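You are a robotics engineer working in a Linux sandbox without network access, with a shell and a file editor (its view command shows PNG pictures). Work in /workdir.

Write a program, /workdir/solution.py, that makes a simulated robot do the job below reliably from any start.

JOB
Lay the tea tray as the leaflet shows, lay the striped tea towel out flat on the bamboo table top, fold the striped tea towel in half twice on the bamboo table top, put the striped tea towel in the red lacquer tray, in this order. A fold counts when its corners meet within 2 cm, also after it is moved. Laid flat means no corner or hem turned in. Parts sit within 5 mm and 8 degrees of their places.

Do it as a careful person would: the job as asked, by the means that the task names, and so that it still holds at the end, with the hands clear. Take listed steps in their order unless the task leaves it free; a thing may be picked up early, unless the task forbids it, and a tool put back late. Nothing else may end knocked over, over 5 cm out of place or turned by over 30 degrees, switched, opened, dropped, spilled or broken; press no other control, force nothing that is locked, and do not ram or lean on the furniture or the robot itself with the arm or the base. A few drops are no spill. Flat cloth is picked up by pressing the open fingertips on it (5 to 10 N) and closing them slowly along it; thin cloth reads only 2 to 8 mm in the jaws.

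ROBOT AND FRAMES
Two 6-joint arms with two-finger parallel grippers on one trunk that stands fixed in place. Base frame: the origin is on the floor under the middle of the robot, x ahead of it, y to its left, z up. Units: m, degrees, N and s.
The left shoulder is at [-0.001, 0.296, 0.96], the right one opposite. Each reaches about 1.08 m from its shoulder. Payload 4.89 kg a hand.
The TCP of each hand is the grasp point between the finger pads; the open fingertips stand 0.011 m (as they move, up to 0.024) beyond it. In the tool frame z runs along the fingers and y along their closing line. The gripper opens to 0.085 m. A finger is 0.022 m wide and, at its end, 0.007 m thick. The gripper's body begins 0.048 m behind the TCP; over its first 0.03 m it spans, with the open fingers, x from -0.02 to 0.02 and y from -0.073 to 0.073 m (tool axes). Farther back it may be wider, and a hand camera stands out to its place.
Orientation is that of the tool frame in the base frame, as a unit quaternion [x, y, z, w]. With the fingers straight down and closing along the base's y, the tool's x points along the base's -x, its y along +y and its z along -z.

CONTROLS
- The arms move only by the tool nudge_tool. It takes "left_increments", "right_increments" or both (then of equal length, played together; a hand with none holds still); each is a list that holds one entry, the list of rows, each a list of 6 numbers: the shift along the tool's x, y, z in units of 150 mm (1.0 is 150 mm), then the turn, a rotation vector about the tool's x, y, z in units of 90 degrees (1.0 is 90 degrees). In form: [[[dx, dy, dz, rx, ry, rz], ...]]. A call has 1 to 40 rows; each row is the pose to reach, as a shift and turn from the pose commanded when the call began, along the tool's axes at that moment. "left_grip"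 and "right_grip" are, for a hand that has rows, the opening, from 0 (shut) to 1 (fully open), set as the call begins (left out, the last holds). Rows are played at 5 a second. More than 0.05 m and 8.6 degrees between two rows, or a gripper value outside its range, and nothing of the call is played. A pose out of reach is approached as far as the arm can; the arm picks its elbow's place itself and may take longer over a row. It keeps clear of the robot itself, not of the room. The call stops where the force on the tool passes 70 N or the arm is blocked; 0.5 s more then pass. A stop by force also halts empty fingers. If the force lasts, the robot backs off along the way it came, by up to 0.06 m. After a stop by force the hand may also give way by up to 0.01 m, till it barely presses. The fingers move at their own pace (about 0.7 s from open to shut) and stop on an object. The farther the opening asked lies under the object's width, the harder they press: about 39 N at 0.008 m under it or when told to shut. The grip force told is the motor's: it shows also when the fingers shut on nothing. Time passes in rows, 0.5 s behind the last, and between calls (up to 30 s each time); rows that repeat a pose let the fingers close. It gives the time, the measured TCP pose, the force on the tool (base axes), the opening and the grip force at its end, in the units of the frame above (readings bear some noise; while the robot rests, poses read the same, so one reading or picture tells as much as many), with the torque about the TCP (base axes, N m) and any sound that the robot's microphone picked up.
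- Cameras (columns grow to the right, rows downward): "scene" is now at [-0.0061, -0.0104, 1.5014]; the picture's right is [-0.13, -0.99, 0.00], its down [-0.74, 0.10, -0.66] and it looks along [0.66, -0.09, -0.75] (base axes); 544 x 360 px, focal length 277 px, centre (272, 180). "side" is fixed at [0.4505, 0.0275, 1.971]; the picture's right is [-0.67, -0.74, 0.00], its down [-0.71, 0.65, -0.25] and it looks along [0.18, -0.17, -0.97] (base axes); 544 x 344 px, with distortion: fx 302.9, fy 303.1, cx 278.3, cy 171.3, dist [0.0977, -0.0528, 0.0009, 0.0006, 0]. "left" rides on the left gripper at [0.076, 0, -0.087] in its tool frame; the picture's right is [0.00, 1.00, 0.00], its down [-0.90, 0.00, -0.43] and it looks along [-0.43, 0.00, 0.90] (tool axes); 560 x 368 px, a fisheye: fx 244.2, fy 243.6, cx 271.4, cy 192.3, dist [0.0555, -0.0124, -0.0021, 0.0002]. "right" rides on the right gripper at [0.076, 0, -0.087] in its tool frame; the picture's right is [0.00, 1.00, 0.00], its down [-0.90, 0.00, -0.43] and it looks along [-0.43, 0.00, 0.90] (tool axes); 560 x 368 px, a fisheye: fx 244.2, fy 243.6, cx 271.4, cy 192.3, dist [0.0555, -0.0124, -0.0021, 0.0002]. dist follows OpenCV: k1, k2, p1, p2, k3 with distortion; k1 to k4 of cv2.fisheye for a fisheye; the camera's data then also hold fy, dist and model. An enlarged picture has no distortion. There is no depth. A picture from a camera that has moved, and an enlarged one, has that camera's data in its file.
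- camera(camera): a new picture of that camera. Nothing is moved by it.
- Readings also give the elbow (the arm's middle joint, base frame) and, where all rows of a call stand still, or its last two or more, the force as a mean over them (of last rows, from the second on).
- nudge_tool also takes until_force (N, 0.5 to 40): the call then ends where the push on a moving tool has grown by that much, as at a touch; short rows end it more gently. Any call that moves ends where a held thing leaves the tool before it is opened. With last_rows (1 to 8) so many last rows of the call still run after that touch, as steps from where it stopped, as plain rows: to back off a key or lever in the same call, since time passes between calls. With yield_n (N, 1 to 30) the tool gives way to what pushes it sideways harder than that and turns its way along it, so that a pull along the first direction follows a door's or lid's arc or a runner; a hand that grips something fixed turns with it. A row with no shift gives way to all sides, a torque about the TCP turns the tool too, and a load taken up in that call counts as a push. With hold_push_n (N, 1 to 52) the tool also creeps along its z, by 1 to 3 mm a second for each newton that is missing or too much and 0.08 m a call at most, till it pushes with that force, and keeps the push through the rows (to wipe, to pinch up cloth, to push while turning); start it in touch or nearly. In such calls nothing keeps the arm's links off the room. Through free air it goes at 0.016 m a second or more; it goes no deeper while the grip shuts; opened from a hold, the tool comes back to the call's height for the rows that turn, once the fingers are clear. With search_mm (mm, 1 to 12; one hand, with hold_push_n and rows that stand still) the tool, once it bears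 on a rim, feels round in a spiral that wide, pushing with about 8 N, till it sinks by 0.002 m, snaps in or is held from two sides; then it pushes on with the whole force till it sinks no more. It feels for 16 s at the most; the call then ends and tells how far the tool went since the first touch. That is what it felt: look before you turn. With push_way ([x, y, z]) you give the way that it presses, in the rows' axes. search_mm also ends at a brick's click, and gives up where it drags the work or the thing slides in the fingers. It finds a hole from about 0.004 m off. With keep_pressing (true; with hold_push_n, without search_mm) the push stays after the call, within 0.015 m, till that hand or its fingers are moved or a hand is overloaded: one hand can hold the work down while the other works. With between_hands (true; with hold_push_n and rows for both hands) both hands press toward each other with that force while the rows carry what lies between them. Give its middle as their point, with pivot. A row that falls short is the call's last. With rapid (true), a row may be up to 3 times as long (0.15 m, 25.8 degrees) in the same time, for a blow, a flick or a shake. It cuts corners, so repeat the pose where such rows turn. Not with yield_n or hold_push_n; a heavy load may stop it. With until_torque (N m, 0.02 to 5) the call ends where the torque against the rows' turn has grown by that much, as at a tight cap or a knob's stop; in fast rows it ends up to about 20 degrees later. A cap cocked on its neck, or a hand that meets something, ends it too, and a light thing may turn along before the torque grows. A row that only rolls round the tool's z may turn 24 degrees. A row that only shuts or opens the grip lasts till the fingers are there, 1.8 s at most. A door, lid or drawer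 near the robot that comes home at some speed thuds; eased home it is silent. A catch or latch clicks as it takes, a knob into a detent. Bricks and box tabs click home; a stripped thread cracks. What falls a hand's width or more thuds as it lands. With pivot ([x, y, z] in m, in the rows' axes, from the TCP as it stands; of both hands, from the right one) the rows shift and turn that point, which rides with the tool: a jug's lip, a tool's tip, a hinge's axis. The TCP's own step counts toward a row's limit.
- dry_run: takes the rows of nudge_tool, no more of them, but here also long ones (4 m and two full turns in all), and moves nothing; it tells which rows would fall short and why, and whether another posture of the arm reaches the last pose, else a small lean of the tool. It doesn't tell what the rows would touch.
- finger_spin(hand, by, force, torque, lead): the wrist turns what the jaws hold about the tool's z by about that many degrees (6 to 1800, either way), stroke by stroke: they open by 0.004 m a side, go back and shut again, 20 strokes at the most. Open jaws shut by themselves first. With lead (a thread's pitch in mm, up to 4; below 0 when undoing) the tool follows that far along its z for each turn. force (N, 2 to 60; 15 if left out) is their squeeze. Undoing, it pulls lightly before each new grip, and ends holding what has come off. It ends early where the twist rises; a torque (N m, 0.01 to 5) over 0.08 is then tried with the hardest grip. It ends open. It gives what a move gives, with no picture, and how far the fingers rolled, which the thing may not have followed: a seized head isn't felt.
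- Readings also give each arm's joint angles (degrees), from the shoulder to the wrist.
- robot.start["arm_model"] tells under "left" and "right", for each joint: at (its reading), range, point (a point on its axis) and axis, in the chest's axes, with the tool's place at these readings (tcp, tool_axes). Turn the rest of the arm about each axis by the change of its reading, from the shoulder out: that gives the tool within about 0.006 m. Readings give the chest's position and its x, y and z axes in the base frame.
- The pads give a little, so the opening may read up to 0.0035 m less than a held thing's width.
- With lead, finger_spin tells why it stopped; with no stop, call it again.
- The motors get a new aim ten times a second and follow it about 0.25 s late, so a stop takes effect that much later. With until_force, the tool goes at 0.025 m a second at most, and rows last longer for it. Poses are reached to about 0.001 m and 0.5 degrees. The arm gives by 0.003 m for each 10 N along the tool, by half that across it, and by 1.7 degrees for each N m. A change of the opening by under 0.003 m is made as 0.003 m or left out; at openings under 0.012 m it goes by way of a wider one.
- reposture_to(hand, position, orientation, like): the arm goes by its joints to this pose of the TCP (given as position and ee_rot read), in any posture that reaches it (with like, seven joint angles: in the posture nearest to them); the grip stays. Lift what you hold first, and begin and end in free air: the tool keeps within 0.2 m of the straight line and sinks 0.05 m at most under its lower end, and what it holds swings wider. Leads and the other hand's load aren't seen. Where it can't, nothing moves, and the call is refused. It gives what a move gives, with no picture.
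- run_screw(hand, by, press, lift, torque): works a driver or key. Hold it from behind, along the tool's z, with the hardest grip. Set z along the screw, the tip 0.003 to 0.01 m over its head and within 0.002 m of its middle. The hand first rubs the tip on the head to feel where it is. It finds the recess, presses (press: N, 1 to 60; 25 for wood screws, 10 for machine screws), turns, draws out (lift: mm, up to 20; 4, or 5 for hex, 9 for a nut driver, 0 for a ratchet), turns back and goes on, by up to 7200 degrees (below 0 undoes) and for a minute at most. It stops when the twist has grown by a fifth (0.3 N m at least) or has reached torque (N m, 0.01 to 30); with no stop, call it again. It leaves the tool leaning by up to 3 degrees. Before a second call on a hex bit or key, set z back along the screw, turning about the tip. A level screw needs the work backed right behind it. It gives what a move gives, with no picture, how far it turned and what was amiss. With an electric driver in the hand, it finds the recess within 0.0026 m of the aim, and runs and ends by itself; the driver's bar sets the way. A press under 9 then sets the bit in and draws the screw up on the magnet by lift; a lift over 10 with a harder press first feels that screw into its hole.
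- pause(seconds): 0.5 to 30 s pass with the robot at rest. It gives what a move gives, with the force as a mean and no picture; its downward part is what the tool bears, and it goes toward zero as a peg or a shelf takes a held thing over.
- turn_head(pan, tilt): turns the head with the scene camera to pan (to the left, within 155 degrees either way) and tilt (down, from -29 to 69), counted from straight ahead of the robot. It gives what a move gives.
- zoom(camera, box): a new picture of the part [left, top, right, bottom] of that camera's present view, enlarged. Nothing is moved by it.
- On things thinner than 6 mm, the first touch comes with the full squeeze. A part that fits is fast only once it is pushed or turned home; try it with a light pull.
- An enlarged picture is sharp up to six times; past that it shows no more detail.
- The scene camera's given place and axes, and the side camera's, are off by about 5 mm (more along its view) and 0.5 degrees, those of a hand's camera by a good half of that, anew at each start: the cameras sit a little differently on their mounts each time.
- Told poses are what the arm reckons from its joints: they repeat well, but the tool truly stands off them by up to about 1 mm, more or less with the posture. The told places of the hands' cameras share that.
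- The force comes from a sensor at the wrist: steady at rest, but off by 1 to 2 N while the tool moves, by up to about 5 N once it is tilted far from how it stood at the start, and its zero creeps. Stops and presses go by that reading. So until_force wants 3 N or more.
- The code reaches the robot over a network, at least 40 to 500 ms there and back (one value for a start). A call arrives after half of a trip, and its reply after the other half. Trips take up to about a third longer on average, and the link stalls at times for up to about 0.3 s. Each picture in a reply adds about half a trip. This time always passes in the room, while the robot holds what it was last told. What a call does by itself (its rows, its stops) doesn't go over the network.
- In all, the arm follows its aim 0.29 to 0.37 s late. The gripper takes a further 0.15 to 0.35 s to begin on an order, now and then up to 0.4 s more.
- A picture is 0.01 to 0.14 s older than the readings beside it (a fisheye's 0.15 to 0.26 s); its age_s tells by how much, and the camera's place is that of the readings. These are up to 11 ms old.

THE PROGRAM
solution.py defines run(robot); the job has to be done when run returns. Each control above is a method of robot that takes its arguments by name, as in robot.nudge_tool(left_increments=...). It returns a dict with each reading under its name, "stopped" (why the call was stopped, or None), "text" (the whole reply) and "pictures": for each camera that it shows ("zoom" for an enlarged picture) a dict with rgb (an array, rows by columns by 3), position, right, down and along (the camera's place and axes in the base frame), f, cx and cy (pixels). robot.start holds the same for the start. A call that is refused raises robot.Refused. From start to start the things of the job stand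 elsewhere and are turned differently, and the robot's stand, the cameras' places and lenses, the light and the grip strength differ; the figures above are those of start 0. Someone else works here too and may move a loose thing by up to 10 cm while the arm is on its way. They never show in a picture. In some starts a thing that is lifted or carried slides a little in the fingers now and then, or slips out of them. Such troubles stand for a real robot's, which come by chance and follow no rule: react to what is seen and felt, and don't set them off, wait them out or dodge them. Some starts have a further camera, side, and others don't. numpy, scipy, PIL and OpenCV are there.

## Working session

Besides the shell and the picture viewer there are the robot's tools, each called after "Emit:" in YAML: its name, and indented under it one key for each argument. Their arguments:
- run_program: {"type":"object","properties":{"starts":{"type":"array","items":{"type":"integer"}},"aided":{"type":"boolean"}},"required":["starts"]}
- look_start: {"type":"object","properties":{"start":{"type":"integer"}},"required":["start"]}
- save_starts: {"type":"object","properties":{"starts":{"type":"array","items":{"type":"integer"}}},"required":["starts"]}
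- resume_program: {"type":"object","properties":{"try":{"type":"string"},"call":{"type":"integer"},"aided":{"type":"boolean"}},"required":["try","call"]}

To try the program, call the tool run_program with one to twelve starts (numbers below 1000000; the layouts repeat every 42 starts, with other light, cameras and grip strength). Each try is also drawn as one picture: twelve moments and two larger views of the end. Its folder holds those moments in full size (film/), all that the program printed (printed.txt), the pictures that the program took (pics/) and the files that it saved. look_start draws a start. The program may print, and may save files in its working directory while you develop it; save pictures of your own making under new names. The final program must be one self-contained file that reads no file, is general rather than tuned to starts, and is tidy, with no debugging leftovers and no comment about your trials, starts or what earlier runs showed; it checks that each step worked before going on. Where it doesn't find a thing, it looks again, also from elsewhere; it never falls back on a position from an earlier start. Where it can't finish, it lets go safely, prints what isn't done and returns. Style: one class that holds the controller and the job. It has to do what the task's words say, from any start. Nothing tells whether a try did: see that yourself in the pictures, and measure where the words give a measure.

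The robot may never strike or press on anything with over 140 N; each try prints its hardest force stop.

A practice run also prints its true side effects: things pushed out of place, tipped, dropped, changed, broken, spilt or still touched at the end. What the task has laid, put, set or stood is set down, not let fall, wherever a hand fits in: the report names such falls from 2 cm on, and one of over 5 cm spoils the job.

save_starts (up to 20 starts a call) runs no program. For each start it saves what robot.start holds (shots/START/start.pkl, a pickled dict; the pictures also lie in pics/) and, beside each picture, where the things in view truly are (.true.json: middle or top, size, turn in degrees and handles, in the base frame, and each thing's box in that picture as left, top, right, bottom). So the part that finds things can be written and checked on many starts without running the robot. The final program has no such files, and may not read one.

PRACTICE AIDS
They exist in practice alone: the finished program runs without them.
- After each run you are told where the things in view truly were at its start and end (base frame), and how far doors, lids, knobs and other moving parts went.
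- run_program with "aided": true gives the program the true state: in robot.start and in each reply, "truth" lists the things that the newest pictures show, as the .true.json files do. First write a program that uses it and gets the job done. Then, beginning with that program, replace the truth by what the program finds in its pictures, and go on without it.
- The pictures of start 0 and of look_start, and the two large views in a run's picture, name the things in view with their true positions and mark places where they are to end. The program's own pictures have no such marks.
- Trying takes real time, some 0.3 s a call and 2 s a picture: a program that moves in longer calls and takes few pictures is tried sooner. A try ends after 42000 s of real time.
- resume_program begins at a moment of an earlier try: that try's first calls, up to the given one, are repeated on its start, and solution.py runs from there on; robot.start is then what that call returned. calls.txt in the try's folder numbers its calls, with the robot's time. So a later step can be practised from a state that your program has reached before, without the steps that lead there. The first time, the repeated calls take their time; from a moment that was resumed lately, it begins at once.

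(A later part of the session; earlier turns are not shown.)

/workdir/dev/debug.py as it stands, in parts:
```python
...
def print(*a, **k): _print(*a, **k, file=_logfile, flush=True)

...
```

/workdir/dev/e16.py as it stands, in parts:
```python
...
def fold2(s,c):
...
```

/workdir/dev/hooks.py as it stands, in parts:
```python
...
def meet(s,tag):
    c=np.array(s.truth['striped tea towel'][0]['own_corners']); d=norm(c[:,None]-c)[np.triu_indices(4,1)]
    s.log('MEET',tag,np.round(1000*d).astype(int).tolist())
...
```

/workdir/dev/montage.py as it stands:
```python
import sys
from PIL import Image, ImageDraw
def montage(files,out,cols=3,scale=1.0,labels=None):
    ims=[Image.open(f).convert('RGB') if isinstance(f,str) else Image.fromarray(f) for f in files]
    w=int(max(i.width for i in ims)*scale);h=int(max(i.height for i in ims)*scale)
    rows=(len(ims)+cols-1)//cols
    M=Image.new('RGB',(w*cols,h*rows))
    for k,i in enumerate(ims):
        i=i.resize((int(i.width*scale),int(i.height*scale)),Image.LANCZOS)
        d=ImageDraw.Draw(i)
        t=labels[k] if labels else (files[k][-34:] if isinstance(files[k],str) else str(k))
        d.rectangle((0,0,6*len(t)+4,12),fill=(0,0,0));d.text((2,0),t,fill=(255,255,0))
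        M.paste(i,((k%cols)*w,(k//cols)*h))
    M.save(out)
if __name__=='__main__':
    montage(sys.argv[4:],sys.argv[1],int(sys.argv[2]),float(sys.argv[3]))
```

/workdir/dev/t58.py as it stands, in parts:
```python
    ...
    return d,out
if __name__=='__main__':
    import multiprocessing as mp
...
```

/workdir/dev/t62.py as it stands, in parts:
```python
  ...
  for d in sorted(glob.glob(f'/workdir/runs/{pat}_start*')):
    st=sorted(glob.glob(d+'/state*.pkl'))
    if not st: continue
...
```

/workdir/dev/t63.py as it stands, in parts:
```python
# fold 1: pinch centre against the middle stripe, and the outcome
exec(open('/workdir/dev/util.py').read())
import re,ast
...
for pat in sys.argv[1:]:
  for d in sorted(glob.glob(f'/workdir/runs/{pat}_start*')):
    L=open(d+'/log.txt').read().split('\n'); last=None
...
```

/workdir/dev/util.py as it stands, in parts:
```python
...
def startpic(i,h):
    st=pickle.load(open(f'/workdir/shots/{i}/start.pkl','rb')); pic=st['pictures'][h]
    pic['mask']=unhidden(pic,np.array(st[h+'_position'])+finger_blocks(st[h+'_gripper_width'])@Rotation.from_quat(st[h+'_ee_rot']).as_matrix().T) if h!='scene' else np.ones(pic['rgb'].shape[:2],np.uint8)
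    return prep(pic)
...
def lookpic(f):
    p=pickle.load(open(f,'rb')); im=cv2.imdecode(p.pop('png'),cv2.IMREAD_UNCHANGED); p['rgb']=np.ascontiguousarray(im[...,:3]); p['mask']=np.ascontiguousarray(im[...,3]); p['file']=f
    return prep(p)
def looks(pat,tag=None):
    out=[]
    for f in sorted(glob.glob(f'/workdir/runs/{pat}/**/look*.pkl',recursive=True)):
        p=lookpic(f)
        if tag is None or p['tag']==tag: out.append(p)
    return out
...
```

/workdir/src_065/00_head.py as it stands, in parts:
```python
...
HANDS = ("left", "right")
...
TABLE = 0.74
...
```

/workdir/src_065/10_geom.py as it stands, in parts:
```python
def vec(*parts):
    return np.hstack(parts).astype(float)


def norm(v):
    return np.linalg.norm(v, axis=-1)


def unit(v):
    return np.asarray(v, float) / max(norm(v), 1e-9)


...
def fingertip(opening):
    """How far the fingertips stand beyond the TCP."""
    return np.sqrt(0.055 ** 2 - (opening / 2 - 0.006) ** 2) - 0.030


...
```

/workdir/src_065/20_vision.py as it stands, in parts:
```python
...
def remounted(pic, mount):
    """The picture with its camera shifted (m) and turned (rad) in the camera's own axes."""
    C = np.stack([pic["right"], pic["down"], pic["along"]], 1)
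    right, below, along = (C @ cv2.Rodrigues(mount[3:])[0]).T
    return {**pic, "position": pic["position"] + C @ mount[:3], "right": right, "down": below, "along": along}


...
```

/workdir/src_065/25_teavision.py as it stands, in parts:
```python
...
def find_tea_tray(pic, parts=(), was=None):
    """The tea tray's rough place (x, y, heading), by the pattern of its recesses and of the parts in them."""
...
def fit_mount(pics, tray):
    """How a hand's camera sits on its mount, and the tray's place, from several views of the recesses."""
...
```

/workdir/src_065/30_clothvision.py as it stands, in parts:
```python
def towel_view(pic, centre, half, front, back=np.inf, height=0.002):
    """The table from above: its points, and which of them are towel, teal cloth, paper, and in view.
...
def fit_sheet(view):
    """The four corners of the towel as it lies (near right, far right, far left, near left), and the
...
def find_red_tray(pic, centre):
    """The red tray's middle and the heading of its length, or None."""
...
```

```bash
cd /workdir; cat > dev/t64.py <<'EOF'
# fold 2: direct and reckoned hem against the truth
exec(open('/workdir/dev/util.py').read())
import os
def tip(n,h): return np.array(n[h+'_position'])+fingertip(n[h+'_gripper_width'])*Rotation.from_quat(n[h+'_ee_rot']).as_matrix()[:,2]
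T=lambda p:np.array(p['truth']['striped tea towel'][0]['own_corners'])
def one(d):
    fs=sorted(glob.glob(d+'/look*.pkl')); P=[pickle.load(open(f,'rb')) for f in fs]
    st=sorted(glob.glob(d+'/state*.pkl')); out=[]
    if not st: return out
    s=pickle.load(open(st[0],'rb')); F=s['front']
    for i in range(len(P)-3):
        if [p['tag'] for p in P[i:i+4]]==['faces','faces','snap','survey']:
            j=max(k for k in range(i) if P[k]['tag']=='laid')+1
            S=[]
            for k in range(j,i):
                if P[k]['tag']!='survey': continue
                p=lookpic(fs[k]); v=towel_view(p,vec(F+.2,s['lane']+.03),.31,F,s['back']); S.append((fit_sheet(v)[0],T(p),p['position'],fs[k]))
            out.append(dict(name=d.split('/')[-1].replace('start','')+'@'+fs[i+3][-7:-4],F=F,S=S,C=[T(p) for p in P[i+1:i+4]],tips=[[tip(P[k]['now'],h) for h in HANDS] for k in (i+1,i+2)],w=[P[i+1]['now'][h+'_gripper_width'] for h in HANDS],files=fs[i:i+4]))
    return out
if __name__=='__main__':
    import multiprocessing as mp
    D=[d for pat in sys.argv[1:] for d in sorted(glob.glob(f'/workdir/runs/{pat}_start*'))]
    R=sum(mp.Pool(2).map(one,D),[]); pickle.dump(R,open('/workdir/dev/fold2.pkl','wb')); print(len(R))
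EOF
python3 dev/t64.py 049 052 053 059 065
cat > dev/t65.py <<'EOF'
exec(open('/workdir/dev/util.py').read())
R=pickle.load(open('/workdir/dev/fold2.pkl','rb')); rows=[]
for r in R:
    F=r['F']; s0,s1,sl=r['S'][0][0],r['S'][1][0],r['S'][-1][0]; C0=r['S'][-1][1]
    lengths=norm(s0[[2,3]]-s0[[1,0]])[::1,None]
    rec=sl[[1,2]]+lengths*unit(sl[0]+sl[3]-sl[1]-sl[2])
    top=np.argsort(C0[:,0])[:2]; bot=np.argsort(C0[:,0])[2:]
    laid=(r['C'][1][top,:2].mean(0)-r['C'][1][bot,:2].mean(0)); end=(r['C'][2][top,:2].mean(0)-r['C'][2][bot,:2].mean(0))
    l1=norm(s1[2]-s1[3])
    v=1000*np.array([rec[1,0]-F,sl[3,0]-F,C0[top,0].min()-F,C0[top,2].mean()-TABLE,sl[2,0]-C0[bot,0].max(),sl[2,0]-sl[1:3,0].mean(),lengths[1,0],l1,norm(C0[top].mean(0)-C0[bot].mean(0)),r['tips'][0][0][0]-F,(r['C'][0][top,0].mean()-C0[top,0].mean()),*laid,*end])
    rows.append(v); print('%-12s'%r['name'],len(r['S']),'rec %4.0f dir %4.0f true %4.0f z %3.0f | farerr %3.0f skew %3.0f | len0 %3.0f len1 %3.0f true %3.0f | tip %3.0f moved %3.0f | laid %3.0f %3.0f end %3.0f %3.0f'%tuple(v))
np.save('/workdir/dev/fold2.npy',np.array(rows))
EOF
python3 dev/t65.py
```

```text
62
049_0@258    3 rec  -20 dir  -15 true  -17 z   1 | farerr   5 skew   4 | len0 305 len1 305 true 288 | tip -11 moved   2 | laid   3 -14 end  14  -8
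049_0@507    3 rec  -21 dir  -15 true  -19 z   2 | farerr   2 skew   4 | len0 306 len1 306 true 294 | tip -11 moved   4 | laid  -9  -9 end   1  -4
049_10@349   3 rec  -21 dir  -16 true  -16 z   4 | farerr  -1 skew   1 | len0 301 len1 300 true 293 | tip -12 moved   4 | laid -15  -7 end  -5  -1
049_10@631   3 rec  -22 dir  -18 true  -13 z   2 | farerr  -2 skew   3 | len0 302 len1 298 true 290 | tip -11 moved   3 | laid  -9  -8 end   1 -10
049_13@202   3 rec  -20 dir  -18 true  -19 z  -3 | farerr   1 skew   2 | len0 300 len1 299 true 296 | tip  -9 moved   4 | laid  -6 -16 end   8 -14
049_13@519   5 rec  -29 dir  -14 true  -20 z  -7 | farerr   1 skew  -2 | len0 302 len1 299 true 286 | tip -10 moved   7 | laid -25 -22 end -17 -19
049_13@836   3 rec  -22 dir  -13 true  -20 z  -2 | farerr   2 skew   3 | len0 304 len1 302 true 292 | tip -10 moved   3 | laid   1 -12 end  10  -5
049_15@203   3 rec  -19 dir  -15 true  -17 z   0 | farerr   3 skew   3 | len0 302 len1 303 true 294 | tip -12 moved   3 | laid  -5 -13 end   5  -7
049_19@448   4 rec  -16 dir  -14 true   -7 z   1 | farerr  -3 skew   5 | len0 302 len1 301 true 294 | tip -12 moved   2 | laid -10  -8 end  -4   3
049_19@671   3 rec  -22 dir  -15 true  -10 z  -4 | farerr  -2 skew   5 | len0 306 len1 303 true 291 | tip -11 moved   1 | laid -16 -11 end  -6  -8
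049_19@817   3 rec  -19 dir  -15 true  -16 z  -2 | farerr  -0 skew   7 | len0 309 len1 309 true 295 | tip -11 moved  -0 | laid  -6 -21 end  -1 -22
049_2@228    4 rec  -24 dir  -18 true  -20 z  -2 | farerr  -2 skew   3 | len0 305 len1 301 true 292 | tip -12 moved   2 | laid -12  -6 end  -5   3
049_2@535    3 rec  -20 dir  -15 true  -20 z   4 | farerr   2 skew   5 | len0 304 len1 304 true 294 | tip -11 moved   4 | laid  -5 -11 end   4  -9
049_28@213   3 rec  -21 dir  -17 true  -14 z  -0 | farerr  -3 skew   1 | len0 303 len1 300 true 295 | tip -12 moved   4 | laid -12 -12 end   6  -5
049_3@213    3 rec  -23 dir  -20 true  -18 z   2 | farerr  -3 skew   3 | len0 307 len1 303 true 295 | tip -12 moved   3 | laid -12 -11 end  -2  -7
049_3@432    3 rec  -22 dir  -17 true  -17 z  -2 | farerr   1 skew   1 | len0 302 len1 301 true 293 | tip -12 moved   2 | laid  -9 -11 end  -2  -3
049_4@267    3 rec  -22 dir  -17 true  -16 z   4 | farerr  -3 skew   5 | len0 306 len1 304 true 296 | tip -12 moved   3 | laid -10 -12 end  -0 -11
049_4@426    3 rec  -24 dir  -20 true  -19 z   2 | farerr  -0 skew   1 | len0 301 len1 297 true 295 | tip -12 moved   2 | laid  -6 -11 end   2  -4
049_8@222    5 rec  -20 dir  -16 true  -18 z   4 | farerr   3 skew   2 | len0 305 len1 304 true 295 | tip -11 moved   3 | laid  -8 -11 end   5  -4
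052_11@213   3 rec  -25 dir  -18 true  -19 z  -6 | farerr   0 skew   2 | len0 302 len1 301 true 292 | tip -13 moved   1 | laid -14  -5 end  -9   4
052_12@214   3 rec  -25 dir  -17 true  -20 z  -2 | farerr  -0 skew   3 | len0 304 len1 303 true 297 | tip -13 moved   3 | laid  -7  -8 end  -1  -3
052_13@227   3 rec  -28 dir  -20 true  -24 z  -3 | farerr   0 skew   2 | len0 304 len1 301 true 294 | tip  -9 moved   5 | laid -14  -4 end  -6   2
052_27@198   3 rec  -25 dir  -19 true  -23 z   2 | farerr  -1 skew   2 | len0 302 len1 301 true 296 | tip -12 moved   4 | laid -14  -2 end  -6   5
052_31@275   3 rec  -25 dir  -20 true  -23 z   0 | farerr  -1 skew   5 | len0 305 len1 304 true 293 | tip -12 moved   3 | laid  -7  -8 end   1  -4
052_7@266    3 rec  -27 dir  -21 true  -23 z  -2 | farerr   1 skew   3 | len0 306 len1 303 true 295 | tip -12 moved   3 | laid  -6  -7 end   1  -3
052_8@229    3 rec  -23 dir  -19 true  -21 z  -2 | farerr   3 skew   2 | len0 301 len1 302 true 295 | tip -13 moved   1 | laid  -5  -5 end  -2   3
053_42@260   3 rec  -26 dir  -19 true  -26 z  -1 | farerr   0 skew   3 | len0 303 len1 303 true 296 | tip -13 moved   1 | laid  -2  -6 end   5  -2
053_43@232   3 rec  -25 dir  -20 true  -21 z   2 | farerr   2 skew   5 | len0 304 len1 302 true 293 | tip -13 moved  -2 | laid   3 -12 end   8  -8
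053_44@214   3 rec  -25 dir  -19 true  -20 z  -4 | farerr  -2 skew   3 | len0 304 len1 304 true 296 | tip -13 moved   1 | laid  -7  -9 end   1  -4
053_46@281   3 rec  -28 dir  -19 true  -24 z  -3 | farerr   1 skew   4 | len0 307 len1 301 true 294 | tip -13 moved   3 | laid  -5  -9 end   8  -2
053_56@225   3 rec  -28 dir  -20 true  -23 z  -2 | farerr  -3 skew   2 | len0 303 len1 293 true 293 | tip -13 moved   3 | laid  -7  -5 end   3  -1
053_60@202   3 rec  -30 dir  -22 true  -20 z  -2 | farerr  -4 skew   0 | len0 304 len1 293 true 294 | tip -13 moved   4 | laid -16  -8 end  -8   3
059_110@664  3 rec  -27 dir  -18 true  -14 z   4 | farerr   1 skew   3 | len0 303 len1 299 true 286 | tip -13 moved  -4 | laid -27 -24 end -16 -20
059_110@808  4 rec  -31 dir  -17 true  -18 z   2 | farerr   2 skew   3 | len0 304 len1 298 true 285 | tip -13 moved  -6 | laid -39 -66 end -32 -65
059_136@214  3 rec  -28 dir  -22 true  -20 z   0 | farerr  -3 skew   4 | len0 306 len1 304 true 296 | tip -13 moved  -1 | laid -11 -12 end  -6  -2
059_136@608  3 rec  -24 dir  -19 true  -17 z   4 | farerr  -1 skew   4 | len0 304 len1 302 true 294 | tip -13 moved   2 | laid  -8  -5 end   0   3
059_136@756  3 rec  -25 dir  -13 true  -20 z   0 | farerr   1 skew  -0 | len0 300 len1 299 true 294 | tip -13 moved   1 | laid  -1  -7 end  16 -14
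059_141@408  3 rec  -26 dir  -20 true  -22 z  -1 | farerr   2 skew   4 | len0 305 len1 303 true 292 | tip -12 moved   1 | laid  -3  -4 end   5   3
059_141@730  3 rec  -24 dir  -14 true  -18 z -10 | farerr   3 skew   5 | len0 304 len1 303 true 290 | tip -12 moved  -3 | laid  -1  -8 end   6  -1
059_145@202  3 rec  -26 dir  -17 true  -18 z  -2 | farerr   2 skew   6 | len0 309 len1 306 true 289 | tip -12 moved   1 | laid  -4  -5 end   1  -3
059_179@311  3 rec  -26 dir  -19 true  -23 z  -2 | farerr   1 skew   6 | len0 308 len1 305 true 294 | tip -13 moved   1 | laid  -3  -8 end   4   0
059_179@465  3 rec  -27 dir  -21 true  -23 z  -5 | farerr  -1 skew   4 | len0 306 len1 303 true 293 | tip -13 moved  -6 | laid  -4 -10 end  -5  -2
059_188@286  3 rec  -25 dir  -18 true  -22 z  -0 | farerr   3 skew   5 | len0 303 len1 304 true 294 | tip -13 moved  -6 | laid  23 -30 end  21 -32
059_199@683  3 rec  -27 dir  -20 true  -20 z  -3 | farerr  -1 skew   3 | len0 303 len1 299 true 292 | tip -12 moved   0 | laid  -9  -8 end  -1  -6
059_61@202   3 rec  -22 dir  -17 true  -20 z  -2 | farerr  -1 skew   5 | len0 303 len1 301 true 296 | tip -13 moved   3 | laid  -7 -12 end   5  -4
059_84@503   5 rec  -28 dir  -14 true  -17 z   2 | farerr  -2 skew   6 | len0 305 len1 301 true 289 | tip -11 moved   6 | laid -21  -4 end -10  -1
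059_85@318   3 rec  -28 dir  -22 true  -24 z   8 | farerr   1 skew   4 | len0 306 len1 286 true 295 | tip  -9 moved   6 | laid   3 -14 end  11 -14
059_85@579   4 rec  -30 dir  -17 true  -23 z   3 | farerr   1 skew   3 | len0 306 len1 300 true 291 | tip -14 moved  -4 | laid   5 -10 end   6  -8
065_100@292  3 rec  -27 dir  -20 true  -21 z  -3 | farerr  -1 skew   4 | len0 305 len1 303 true 293 | tip -13 moved   4 | laid -11  -8 end  -5   0
065_103@213  3 rec  -26 dir  -21 true  -18 z   1 | farerr  -4 skew   5 | len0 305 len1 305 true 295 | tip -12 moved   4 | laid -17  -7 end -10  -1
065_107@202  3 rec  -26 dir  -19 true  -23 z  -0 | farerr  -2 skew   5 | len0 308 len1 303 true 297 | tip -13 moved   4 | laid -14 -10 end  -5   6
065_107@627  3 rec  -25 dir  -18 true  -21 z  -2 | farerr  -0 skew   2 | len0 301 len1 296 true 293 | tip -13 moved   3 | laid -10  -7 end  -3   0
065_111@228  3 rec  -29 dir  -23 true  -20 z   0 | farerr  -3 skew   3 | len0 308 len1 306 true 294 | tip -12 moved   3 | laid -17  -7 end -11   1
065_112@228  3 rec  -26 dir  -21 true  -21 z  -4 | farerr  -2 skew   2 | len0 302 len1 302 true 293 | tip -13 moved   2 | laid -10  -8 end  -5  -1
065_86@401   3 rec  -24 dir  -17 true  -27 z   8 | farerr   3 skew   3 | len0 300 len1 301 true 293 | tip -11 moved   4 | laid  -2 -10 end   3   0
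065_86@645   3 rec  -23 dir  -17 true  -23 z  -2 | farerr   5 skew   3 | len0 299 len1 299 true 293 | tip -11 moved   2 | laid  -0  -8 end   5   0
065_87@273   3 rec  -27 dir  -19 true  -24 z  -4 | farerr   0 skew   5 | len0 308 len1 307 true 295 | tip -12 moved   1 | laid  -3  -9 end   3  -5
065_88@241   3 rec  -23 dir  -17 true  -24 z   2 | farerr   5 skew   5 | len0 305 len1 304 true 294 | tip -13 moved   4 | laid  -4  -6 end   0   3
065_91@283   3 rec  -25 dir  -16 true  -19 z -10 | farerr   2 skew   4 | len0 303 len1 305 true 292 | tip -12 moved   0 | laid  -4  -8 end   0  -1
065_93@288   3 rec  -23 dir  -22 true  -19 z  -1 | farerr   3 skew   8 | len0 303 len1 307 true 293 | tip -13 moved  -4 | laid   8 -16 end  10 -12
065_95@285   3 rec  -25 dir  -21 true  -22 z   2 | farerr   2 skew   1 | len0 301 len1 301 true 295 | tip -12 moved   5 | laid -10  -3 end  -3   4
065_96@202   3 rec  -25 dir  -15 true  -22 z  -1 | farerr  -0 skew   4 | len0 304 len1 301 true 295 | tip -12 moved   5 | laid -10  -8 end  -3  -1
```

```bash
cd /workdir; sed -n 1,125p src/25_teavision.py; sed -n 1,110p src/50_tea.py
```

```text
def find_table(pic):
    """The x of the table's front edge and the y of its right edge, which stands at the wall."""
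    points = grid((0.65, -0.25), (0.45, 0.65), 0.002, TABLE)
    tone, seen = sample(pic, points)
    made = materials(tone)
    top = largest(grown(grown(grown(made["wood"] & seen, 1), -10), 9))
    edges = []
    for axis in (0, 1):
        border = top & (np.cumsum(top, axis) == 1) & np.roll(seen & ~made["wood"] & ~grown(made["red"], 2), 6, axis)
        votes = ndimage.gaussian_filter1d(border.sum(1 - axis).astype(float), 1.5)
        edges.append(points[0, 0, axis] + (votes.argmax() - 0.5) * 0.002 if votes.max() > 12 else None)
    return edges


def on_tray(tray, local, height):
    """Base-frame places of points given in the axes of the tea tray (x, y, heading)."""
    flat = tray[:2] + np.atleast_2d(local) @ rot(Z, tray[2])[:2, :2].T
    return np.c_[flat, np.full(len(flat), TABLE + height)]


def place_of(tray, slot):
    _, recess, height = PLACES[slot]
    return on_tray(tray, RECESSES[recess], height)[0]


def raised(pic, foot, height):
    """Where a part stands that is seen at a foot on the table, if in truth it stands that much higher."""
    eye = pic["position"]
    return vec(foot[:2] + (eye - foot)[:2] * height / (eye[2] - TABLE - 0.03), TABLE + height)


def find_tea_tray(pic, parts=(), was=None):
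    """The tea tray's rough place (x, y, heading), by the pattern of its recesses and of the parts in them."""
    points = grid((0.7, -0.25), (0.35, 0.55), 0.002, TABLE + TRAY_TOP)
    tone, seen = sample(pic, points)
    dark = seen & (tone[..., 0] < 0.72 * cv2.morphologyEx(tone[..., 0], cv2.MORPH_CLOSE, disc(17)))
    large, small = (np.reshape(round_spots(dark, points, RECESS_RADII[cups], 0.6) + [
        raised(pic, foot, RECESS_FLOOR) for kind, foot in parts if (kind == "cup") == cups], (-1, 3))[:, :2]
        for cups in (0, 1))
    best = (0.03, None)
    for angle in range(-180, 180) if was is None else was[2] + np.arange(-50, 51):
        middles = [s - p for s, p in zip((large, small, small, small), RECESSES @ rot(Z, angle)[:2, :2].T)]
        for middle in np.vstack(middles[:2]):
            hits = np.array([m[norm(m - middle).argmin()] for m in middles if len(m)])
            hits = hits[norm(hits - middle) < 0.011]
            if len(hits) == 4 or len(hits) == 3 and was is not None and norm(middle - was[:2]) < 0.12:
                cost = norm(hits - hits.mean(0)).sum() + 0.02 * (4 - len(hits))
                best = min(best, (cost, vec(hits.mean(0), angle)), key=lambda b: b[0])
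    return best[1]


def fit_tray(tray, marks):
    """The tray's place that best fits some measured middles, given by the numbers of their recesses."""
    def misses(v):
        return np.ravel([(on_tray(v, RECESSES[i], 0)[0] - mark)[:2] for i, mark in marks.items()])

    return optimize.least_squares(misses, tray, x_scale=(0.001, 0.001, 1)).x


def tray_shift(tray, other):
    return norm(on_tray(tray, RECESSES, 0) - on_tray(other, RECESSES, 0)).max()


def find_recesses(pic, tray, reach=0.012):
    """The middles of those recesses that lie open in a picture, by their numbers."""
    rings = [fit_ring(pic, p, r, lambda tone: np.log(tone[..., 0] + 0.3), reach)
             for p, r in zip(on_tray(tray, RECESSES, TRAY_TOP), RECESS_RADII)]
    return {i: ring[0] for i, ring in enumerate(rings) if ring and abs(ring[1] - RECESS_RADII[i]) < 0.0015}


def fit_mount(pics, tray):
    """How a hand's camera sits on its mount, and the tray's place, from several views of the recesses."""
    views = [(pic, i, project(pic, p)) for pic in pics for i, p in find_recesses(pic, tray).items()]
    if len(views) < 3 * len(pics):
        return None

    def misses(v):
        places = on_tray(tray + v[6:], RECESSES, TRAY_TOP)
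        angles = [(project(remounted(pic, v[:6]), places[i]) - pixel) / pic["f"] for pic, i, pixel in views]
        return vec(np.ravel(angles) / 0.001, v[:3] / 0.004, v[3:6] / 0.005)

    fit = optimize.least_squares(misses, np.zeros(9), loss="soft_l1", x_scale=vec(np.full(8, 0.003), 1))
    return (fit.x[:6], tray + fit.x[6:]) if np.abs(fit.fun).max() < 8 else None


def find_parts(pic, area):
    """Rough places of the tea things within an area (front, back, right, left): (kind, foot)."""
    def view(height):
        points = grid((np.mean(area[:2]), np.mean(area[2:])), np.diff(area)[::2] / 2 + 0.05, 0.002, TABLE + height)
        tone, seen = sample(pic, points)
        x, y = points[..., 0], points[..., 1]
        inside = (x > area[0] + 0.005) & (x < area[1]) & (y > area[2] + 0.012) & (y < area[3])
        return points, {k: m & seen for k, m in materials(tone).items()}, inside & grown(seen, -8)

    points, made, inside = view(0.033)
    cups = round_spots(made["pale"] & ~grown(made["teal"], 1), points, 0.025, 0.55, inside)
    lacquer = grown(grown(made["red"], -20), 32)
    pots = round_spots(made["clay"] & ~lacquer, points, 0.034, 0.62, inside)
    points, made, inside = view(0.011)
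    lids = round_spots(made["clay"] & ~lacquer, points, 0.0245, 0.55, inside)
    depth = [np.percentile(sample(pic, grid(p, 0.016, 0.002, TABLE + 0.055))[0][..., 0], 30) for p in pots]
    pots = [pots[i] for i in np.argsort(depth)[:1]]
    lids = [p for p in lids if all(norm(p[:2] - q[:2]) > 0.045 for q in pots)]
    return [(kind, vec(p[:2], TABLE)) for kind, spots in (("teapot", pots), ("lid", lids), ("cup", cups)) for p in spots]


def find_knob(pic, foot, reach):
    """The exact place of the lid's foot, by the round edges of its knob, or None."""
    step, top = 0.0004, foot + 0.0265 * Z
    points = grid(top, 0.026, step, top[2])
    tone, seen = sample(pic, points)
    gx, gy = np.gradient(cv2.GaussianBlur(np.log(tone.sum(-1)), (0, 0), 1.0))
    edges = ((gx + 1j * gy) * grown(seen, -2)) ** 2
    edges /= np.abs(edges) + np.percentile(np.abs(edges), 85) + 1e-12
    x, y = np.mgrid[-25:26, -25:26] * step
    band = np.abs(np.hypot(x, y) - 0.0062) < 0.0017
    kernel = band * np.exp(2j * np.arctan2(y, x)) / band.sum()
    votes = cv2.filter2D(edges.real, -1, kernel.real) + cv2.filter2D(edges.imag, -1, kernel.imag)
    votes *= norm(points - top) < reach
    return vec(points.reshape(-1, 3)[votes.argmax(), :2], foot[2]) if votes.max() > 0.28 else None


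def measure_part(pic, kind, foot, reach):

    # ---------------------------------------------------------------- the workplace

    def off_wall(self, hand, p, opening=OPEN):
        """The pose, moved away from the wall if it lies too near it."""
        for _ in range(3):
            room = self.wall_room(hand, p, opening)
            if room is None or room > WALL_MARGIN / 2:
                break
            p = p + vec(0, WALL_MARGIN - room, 0, 0, 0, 0)
        return p

    def in_reach(self, hand, p):
        """The pose, leaning as little more as the arm's reach requires."""
        outward = unit(p[:2] - self.arm[hand]["point"][0][:2])
        leaning = (p + vec(0, 0, 0, 0, more * outward) for more in sorted(range(-40, 41, 5), key=abs))
        return next((q for q in leaning if self.wall_room(hand, q) is not None), p)

    def route(self, hand, target, height=TRAVEL):
        """A way for an empty hand: up to a safe height, across, and down."""
        ends = [self.in_reach(hand, vec(p[:2], max(p[2], height), p[3:])) for p in (self.at(hand), target)]
        across = [self.off_wall(hand, self.in_reach(hand, p), self.opening(hand)) for p in np.linspace(*ends, 7)[1:-1]]
        return [ends[0], *across, ends[1], target]

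    def travel(self, targets, height=TRAVEL, **how):
        stopped = self.move({h: self.route(h, p, height) for h, p in targets.items()}, hold=1, **how)
        if stopped:
            raise RuntimeError(f"a hand was stopped on its way ({stopped})")

    def find_workplace(self):
        """Finds the table's edges, the leaflet and the tea tray, and how the right camera sits."""
        self.travel({"left": LEFT_REST, "right": pose((0.6, -0.3, 1.1))})
        for attempt, (x, y) in enumerate(((0.6, -0.3), (0.5, -0.3), (0.7, -0.3), (0.55, -0.2), (0.6, -0.35), (0.45, -0.25))):
            self.travel({"right": self.leaned("right", vec(x, y, 1.1))})
            rough = find_table(self.look("right"))
            if None in rough:
                continue
            self.front, self.wall = rough
            pic = self.overview(attempt)
            tray = find_tea_tray(pic)
            fitted = tray is not None and fit_mount([self.view_tray(tray, yaw) for yaw in (-75, 0, 75)], tray)
            if not fitted:
                continue
            pic = remounted(pic, fitted[0])
            edges = find_table(pic)
            if None not in edges and np.abs(np.subtract(edges, rough)).max() < 0.02:
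                (self.mount["right"], self.tray), (self.front, self.wall) = fitted, edges
                self.back = find_leaflet(pic, self.tray[0] + TRAY_HALF[1])
                return
        raise RuntimeError("the table's edges and the tea tray were not found")

    def view_tray(self, tray, yaw):
        spot = on_tray(tray, (0.015, 0), TRAY_TOP)[0]
        self.travel({"right": self.leaned("right", spot + vec(0.03 * towards(yaw), 0.15), yaw)}, grip=OPEN)
        return self.look("right", spot, 0.12)

    def overview(self, attempt=0):
        """A picture of the table's right half, each further attempt from another place."""
        offset = ((0, 0), (-0.04, 0.12), (0.04, -0.05), (0, 0.25))[attempt % 4]
        self.travel({"right": self.leaned("right", vec(vec(self.front + 0.2, self.wall + 0.26) + offset, 1.07))},
                    grip=OPEN)
        return self.look("right")

    def sightings(self, pic):
        return find_parts(pic, vec(self.front, self.back - 0.02, self.wall, self.wall + 0.9))

    def loose_parts(self, pic):
        """The parts that aren't seated, each with its foot on the table, on the tray or in a recess."""
        parts = []
        for kind, foot in self.sightings(pic):
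            sunk = raised(pic, foot, RECESS_FLOOR)
            if norm(on_tray(self.tray, RECESSES, RECESS_FLOOR) - sunk).min() < 0.006:
                foot = sunk
            elif self.over_tea_tray(sunk):
                foot = raised(pic, foot, TRAY_TOP)
            if all(norm((foot - seat)[:2]) > 0.02 for seat in self.seated.values()):
                parts.append((kind, foot))
        return parts

    def over_tea_tray(self, points):
        return (np.abs((points[..., :2] - self.tray[:2]) @ rot(Z, self.tray[2])[:2, :2]) < TRAY_HALF).all(-1)

    def fixtures(self, loose=()):
        """How high the tea tray, the leaflet, the seated parts and some loose ones stand."""
        points = map_points()
        layers = [TRAY_TOP * self.over_tea_tray(points), np.clip(2 * (points[..., 0] - self.back), 0, 0.3)]
        for kind, foot in [*loose, *((PLACES[slot][0], foot) for slot, foot in self.seated.items())]:
            top = foot[2] - TABLE + PARTS[kind]["height"]
            layers.append(top * (norm(points[..., :2] - foot[:2]) < PARTS[kind]["radius"]))
        for middle, radius in teapot_limbs(self.seated[0], self.tray[2]) if 0 in self.seated else []:
            layers.append((middle[2] + radius - TABLE) * (norm(points[..., :2] - middle[:2]) < radius))
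        return TABLE + np.max(layers, axis=0)

    def height_map(self, pic, without):
        """How high things stand on the table, leaving out the part whose foot is given."""
        points = map_points()
        tone, seen = sample(pic, points)
        made = materials(tone)
        teal = grown(made["teal"] & seen & (points[..., 0] > self.front), -1)
        cloth = grown(teal, 6) & ~made["wood"]
        heap = cloth * np.minimum(0.015 + MAP_STEP * ndimage.distance_transform_edt(cloth), 0.08)
        lacquer = 0.02 * grown(grown(made["red"] & seen, -16), 18)
        loose = [part for part in self.loose_parts(pic) if norm(part[1][:2] - without[:2]) > 0.02]
        return np.maximum(self.fixtures(loose), TABLE + np.maximum(heap, lacquer))

    # ---------------------------------------------------------------- the tea tray

    def lay_tea_tray(self):
        """Brings each part to its place, again and again till it is seen to sit there."""
        misses = 0
```

```bash
cd /workdir; cat > dev/t66.py <<'EOF'
# mount fit: error of the red tray seen from survey height, with and without a high view
exec(open('/workdir/dev/util.py').read())
def unmount(p,m):
    C=np.stack([p['right'],p['down'],p['along']],1)@cv2.Rodrigues(m[3:])[0].T
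    return {**p,'position':p['position']-C@m[:3],'right':C[:,0],'down':C[:,1],'along':C[:,2]}
def one(d):
    fs=sorted(glob.glob(d+'/look*.pkl')); st=sorted(glob.glob(d+'/state*.pkl'))
    if not st: return d,None
    S=pickle.load(open(st[0],'rb')); P=[lookpic(f) for f in fs[:5]]; m0=S['mount']['right']
    R=[lookpic(f) for f in fs if pickle.load(open(f,'rb'))['tag']=='find_red_tray'][:1]
    tray=find_tea_tray(P[1]); out=[]
    if tray is None or not R: return d,None
    for V in (P[2:],P[1:],P):
        f=fit_mount(V,tray)
        if not f: out.append([np.nan]*4); continue
        p=remounted(unmount(R[0],m0),f[0]); t=p['truth']['red lacquer tray'][0]['centre']; r=find_red_tray(p,vec(S['front']+.22,S['wall']+.68))
        tt=[q for q in P if 'tea tray' in q['truth']][-1]['truth']['tea tray'][0]['centre']
        out.append(1000*vec(r[0]-t[:2] if r else (np.nan,np.nan),f[1][:2]-tt[:2]))
    return d,np.array(out)
if __name__=='__main__':
    import multiprocessing as mp
    D=[d for pat in sys.argv[1:] for d in sorted(glob.glob(f'/workdir/runs/{pat}_start*'))]; A=[]
    for d,out in mp.Pool(2).imap(one,D):
        if out is not None: print(d[14:],out.round(1).tolist()); A.append(out)
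    print(np.nanmean(A,0),np.nanstd(A,0))
EOF
python3 dev/t66.py 053 059 065; sed -n 125,155p src/20_vision.py
```

```text
053_start42 [[0.1, -0.3, 0.5, -0.5], [-0.2, -0.3, 0.5, -0.5], [0.1, -0.2, 0.5, -0.5]]
053_start43 [[1.5, -1.2, 0.1, -3.2], [1.7, -2.2, 0.2, -3.2], [0.9, -1.6, 0.1, -3.2]]
053_start44 [[-1.3, 0.3, -0.4, -2.1], [-1.4, 0.2, -0.4, -2.1], [-1.1, 0.1, -0.4, -2.1]]
053_start45 [[0.3, 0.4, -0.2, -2.2], [0.3, 0.4, -0.2, -2.2], [nan, nan, nan, nan]]
053_start46 [[1.1, -2.9, 1.1, -2.8], [1.1, -2.9, 1.1, -2.8], [nan, nan, nan, nan]]
053_start47 [[-6.3, 2.8, -0.3, 2.4], [-5.8, 2.6, -0.3, 2.4], [nan, nan, nan, nan]]
053_start52 [[0.6, -0.8, 0.8, -2.2], [0.6, -0.8, 0.8, -2.2], [nan, nan, nan, nan]]
053_start56 [[-0.2, -2.1, 0.4, -2.4], [-0.6, -0.7, 0.4, -2.3], [-0.0, -0.5, 0.4, -2.3]]
053_start57 [[0.2, 0.3, 0.1, -0.9], [0.1, 0.5, 0.1, -0.9], [0.2, 0.4, 0.2, -0.9]]
053_start59 [[-0.6, 0.6, 0.2, -1.3], [-0.5, 0.4, 0.2, -1.3], [-0.2, 0.5, 0.2, -1.3]]
053_start60 [[-2.8, -3.0, -1.0, -2.3], [-3.6, -1.7, -1.0, -2.3], [-3.5, -1.3, -1.0, -2.3]]
059_start110 [[-1.1, -0.6, 0.7, -0.6], [-1.1, -0.4, 0.7, -0.6], [nan, nan, nan, nan]]
059_start128 [[-0.9, -0.5, -1.3, -1.1], [-1.7, 0.2, -1.3, -1.1], [-1.6, -0.2, -1.3, -1.1]]
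059_start136 [[0.3, 1.8, 0.4, -0.7], [0.3, 2.2, 0.4, -0.6], [nan, nan, nan, nan]]
059_start141 [[2.0, -0.1, 1.3, -2.1], [1.5, 0.1, 1.3, -2.1], [1.3, 0.0, 1.3, -2.1]]
059_start145 [[-0.7, -0.5, 0.1, -2.4], [-1.1, 0.1, 0.1, -2.4], [nan, nan, nan, nan]]
059_start168 [[1.5, -0.2, 1.2, -0.8], [0.9, 0.0, 1.2, -0.8], [1.0, -0.1, 1.2, -0.8]]
059_start179 [[0.1, 0.2, -0.5, -0.7], [-0.5, 1.4, -0.5, -0.6], [-0.2, 1.1, -0.5, -0.6]]
059_start188 [[1.4, -0.1, 1.2, -1.7], [0.9, 0.2, 1.2, -1.6], [1.0, 0.1, 1.2, -1.6]]
059_start199 [[-0.6, -0.3, 0.3, -1.0], [-0.7, 0.1, 0.4, -0.9], [nan, nan, nan, nan]]
059_start61 [[2.1, -0.7, 0.5, -2.1], [0.6, 0.4, 0.5, -2.1], [1.2, 1.5, 0.5, -2.1]]
059_start84 [[0.6, -2.7, 1.1, -1.2], [-0.6, -2.0, 1.1, -1.2], [nan, nan, nan, nan]]
059_start85 [[2.0, -2.2, 1.7, -1.6], [nan, nan, nan, nan], [nan, nan, nan, nan]]
065_start100 [[-0.3, -0.5, 0.4, -1.7], [-0.6, -0.0, 0.3, -1.7], [-0.6, -0.1, 0.3, -1.7]]
065_start103 [[-1.4, 1.6, -0.8, -0.2], [-1.4, 1.6, -0.8, -0.2], [nan, nan, nan, nan]]
065_start107 [[0.1, -2.5, 0.1, -3.2], [-0.9, -1.3, 0.1, -3.2], [-0.7, -1.0, 0.1, -3.2]]
065_start111 [[-2.2, 0.2, -0.2, -0.6], [-1.9, 0.9, -0.2, -0.5], [-1.9, 1.1, -0.2, -0.5]]
065_start112 [[-0.3, -0.1, 0.2, -0.6], [-0.7, 0.3, 0.2, -0.6], [-0.9, 0.4, 0.2, -0.6]]
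065_start86 [[2.6, -1.7, 1.5, -2.8], [1.6, -1.1, 1.5, -2.8], [1.7, -1.0, 1.5, -2.8]]
065_start87 [[1.4, 1.4, 0.2, 0.0], [1.4, 1.4, 0.2, 0.0], [nan, nan, nan, nan]]
065_start88 [[1.6, 0.3, 1.4, -1.4], [1.7, -0.2, 1.4, -1.4], [1.4, -0.2, 1.4, -1.4]]
065_start91 [[-1.3, 0.2, -0.4, -1.1], [-1.3, 0.4, -0.4, -1.1], [-1.4, -0.0, -0.4, -1.1]]
065_start93 [[0.7, -1.5, 0.0, -2.5], [-0.1, -0.6, 0.0, -2.5], [-0.2, -0.6, 0.0, -2.5]]
065_start95 [[0.3, -0.2, 0.5, -0.1], [-0.6, 0.7, 0.5, -0.0], [-1.0, 0.7, 0.5, -0.0]]
065_start96 [[-2.5, 0.0, -0.4, -0.9], [-2.8, 0.9, -0.4, -0.8], [-2.7, 1.0, -0.4, -0.8]]
[[-0.06   -0.4093  0.3049 -1.3828]
 [-0.4632  0.0144  0.2581 -1.3597]
 [-0.3067  0.006   0.2255 -1.5462]] [[1.6952 1.3093 0.7139 1.0923]
 [1.5578 1.169  0.6818 1.113 ]
 [1.3195 0.7781 0.7336 0.8785]]
        score[norm(points - spots[-1]) < 1.7 * radius] = 0
    return spots


def fit_ring(pic, guess, radius, shade, reach=0.012):
    """Finds a level ring across which shade(colour) rises outward: its middle and its radius, or None."""
    step = 0.0005
    points = grid(guess, radius + reach + 0.003, step, guess[2])
    tone, seen = sample(pic, points)
    slopes = np.array(np.gradient(cv2.GaussianBlur(shade(tone), (0, 0), 1.2))) * seen
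    slopes /= np.hypot(*slopes) + np.percentile(np.hypot(*slopes), 90) + 1e-6
    n = int(radius / step) + 5
    way = np.mgrid[-n:n + 1, -n:n + 1] * step / radius
    band = np.exp(-((np.hypot(*way) - 1) * radius / 0.0008) ** 2)
    votes = sum(cv2.filter2D(s, -1, w * band) for s, w in zip(slopes, way))
    centre = points.reshape(-1, 3)[np.argmax(np.where(norm(points - guess) < reach, votes, -np.inf))]

    rays, radii = towards(np.arange(0, 360, 3)), radius + np.arange(-0.003, 0.003, 0.0001)
    tone, seen = sample(pic, centre + radii[:, None] * np.c_[rays, np.zeros(len(rays))][:, None])
    rise = ndimage.gaussian_filter(shade(tone), (0.7, 3), order=(0, 1), mode=("wrap", "nearest"))
    usable = seen.all(1) & (rise.max(1) > 0.25 * np.percentile(rise.max(1), 80))
    if usable.mean() < 0.35:
        return None
    A, found = np.c_[rays, np.ones(len(rays))][usable], radii[rise.argmax(1)][usable]
    fit = vec(0, 0, np.median(found))
    for width in (0.001, 0.0006, 0.0004, 0.0003, 0.0003):
        weight = 1 / (1 + ((found - A @ fit) / width) ** 2)
        fit = np.linalg.lstsq(A * weight[:, None], found * weight, rcond=None)[0]
    if np.sum(np.abs(found - A @ fit) < 0.0005) < max(0.3 * len(rays), 0.55 * seen.all(1).sum()):
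        return None
    return centre + vec(fit[:2], 0), fit[2]
```

```bash
cd /workdir; cat > dev/t67.py <<'EOF'
import numpy as np
from scipy import optimize
np.set_printoptions(precision=2,suppress=True,linewidth=200)
A=np.load('/workdir/dev/fold2.npy'); names='rec dir true z farerr skew len0 len1 truelen tip moved lx ly ex ey'.split(); D=dict(zip(names,A.T))
D['rd']=D['rec']-D['dir']; D['old']=(np.arange(len(A))<19)*1.0; D['new']=(np.arange(len(A))>=48)*1.0
ok=(np.abs(D['ly'])<20)
for y in ('lx','ex'):
  for cols in (['old'],['old','rd'],['old','rec'],['old','dir'],['old','rec','dir'],['old','rd','skew'],['old','rd','skew','len0'],['old','rec','dir','skew','len0','len1','tip'],['old','farerr'],['old','farerr','rd'],['old','farerr','rd','moved'],['old','farerr','rd','moved','len0','skew']):
    M=np.c_[np.ones(len(A)),np.array([D[c]-D[c].mean() for c in cols]).T][ok]; t=D[y][ok]
    f=optimize.least_squares(lambda v:M@v-t,np.zeros(M.shape[1]),loss='soft_l1',f_scale=3)
    print(y,cols,f.x,'sd %.1f'%f.fun.std(),'mad %.1f'%(1.48*np.median(np.abs(f.fun))))
print({k:round(v[ok].mean(),1) for k,v in D.items()})
EOF
python3 dev/t67.py
```

```text
lx ['old'] [-7.31 -2.18] sd 5.8 mad 5.0
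lx ['old', 'rd'] [-7.09 -1.54 -0.29] sd 5.9 mad 5.2
lx ['old', 'rec'] [-7.69 -5.03  0.7 ] sd 5.7 mad 5.5
lx ['old', 'dir'] [-7.25 -3.84  0.82] sd 5.8 mad 4.7
lx ['old', 'rec', 'dir'] [-7.35 -4.51  0.21  0.72] sd 5.7 mad 4.6
lx ['old', 'rd', 'skew'] [-7.23 -0.72 -0.24  1.05] sd 5.7 mad 5.2
lx ['old', 'rd', 'skew', 'len0'] [-7.04  0.21 -0.53  2.43 -1.26] sd 5.5 mad 4.9
lx ['old', 'rec', 'dir', 'skew', 'len0', 'len1', 'tip'] [-6.97  1.62 -0.82  0.47  2.77 -1.48  0.01  0.09] sd 5.5 mad 4.9
lx ['old', 'farerr'] [-7.11 -0.89  1.68] sd 4.1 mad 4.0
lx ['old', 'farerr', 'rd'] [-7.23 -1.53  1.74  0.28] sd 4.1 mad 4.1
lx ['old', 'farerr', 'rd', 'moved'] [-6.87 -0.31  1.54  0.21 -1.17] sd 3.5 mad 3.5
lx ['old', 'farerr', 'rd', 'moved', 'len0', 'skew'] [-6.9   0.39  1.37  0.01 -1.09 -0.33  0.74] sd 3.5 mad 2.8
ex ['old'] [0.35 1.38] sd 6.0 mad 7.1
ex ['old', 'rd'] [ 0.43  1.67 -0.15] sd 6.0 mad 7.1
ex ['old', 'rec'] [-0.31 -3.01  1.2 ] sd 5.9 mad 5.2
ex ['old', 'dir'] [ 0.39 -0.22  0.96] sd 5.9 mad 6.2
ex ['old', 'rec', 'dir'] [-0.06 -2.44  0.77  0.56] sd 5.8 mad 5.2
ex ['old', 'rd', 'skew'] [0.25 2.1  0.03 0.94] sd 6.0 mad 6.8
ex ['old', 'rd', 'skew', 'len0'] [ 0.13  3.21 -0.33  2.13 -1.16] sd 5.8 mad 4.6
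ex ['old', 'rec', 'dir', 'skew', 'len0', 'len1', 'tip'] [ 0.16 -0.11  0.4   0.37  1.93 -0.43 -0.55  0.7 ] sd 5.7 mad 5.1
ex ['old', 'farerr'] [0.32 2.55 1.65] sd 4.7 mad 4.6
ex ['old', 'farerr', 'rd'] [0.16 1.55 1.73 0.38] sd 4.8 mad 4.6
ex ['old', 'farerr', 'rd', 'moved'] [ 0.45  2.48  1.55  0.2  -0.62] sd 4.7 mad 3.9
ex ['old', 'farerr', 'rd', 'moved', 'len0', 'skew'] [ 0.4   2.67  1.52  0.18 -0.59 -0.02  0.23] sd 4.7 mad 3.9
{'rec': np.float64(-24.5), 'dir': np.float64(-18.2), 'true': np.float64(-19.9), 'z': np.float64(-0.5), 'farerr': np.float64(0.2), 'skew': np.float64(3.4), 'len0': np.float64(304.0), 'len1': np.float64(301.7), 'truelen': np.float64(293.5), 'tip': np.float64(-12.0), 'moved': np.float64(2.0), 'lx': np.float64(-7.3), 'ly': np.float64(-8.7), 'ex': np.float64(0.5), 'ey': np.float64(-2.8), 'rd': np.float64(-6.4), 'old': np.float64(0.3), 'new': np.float64(0.2)}
```

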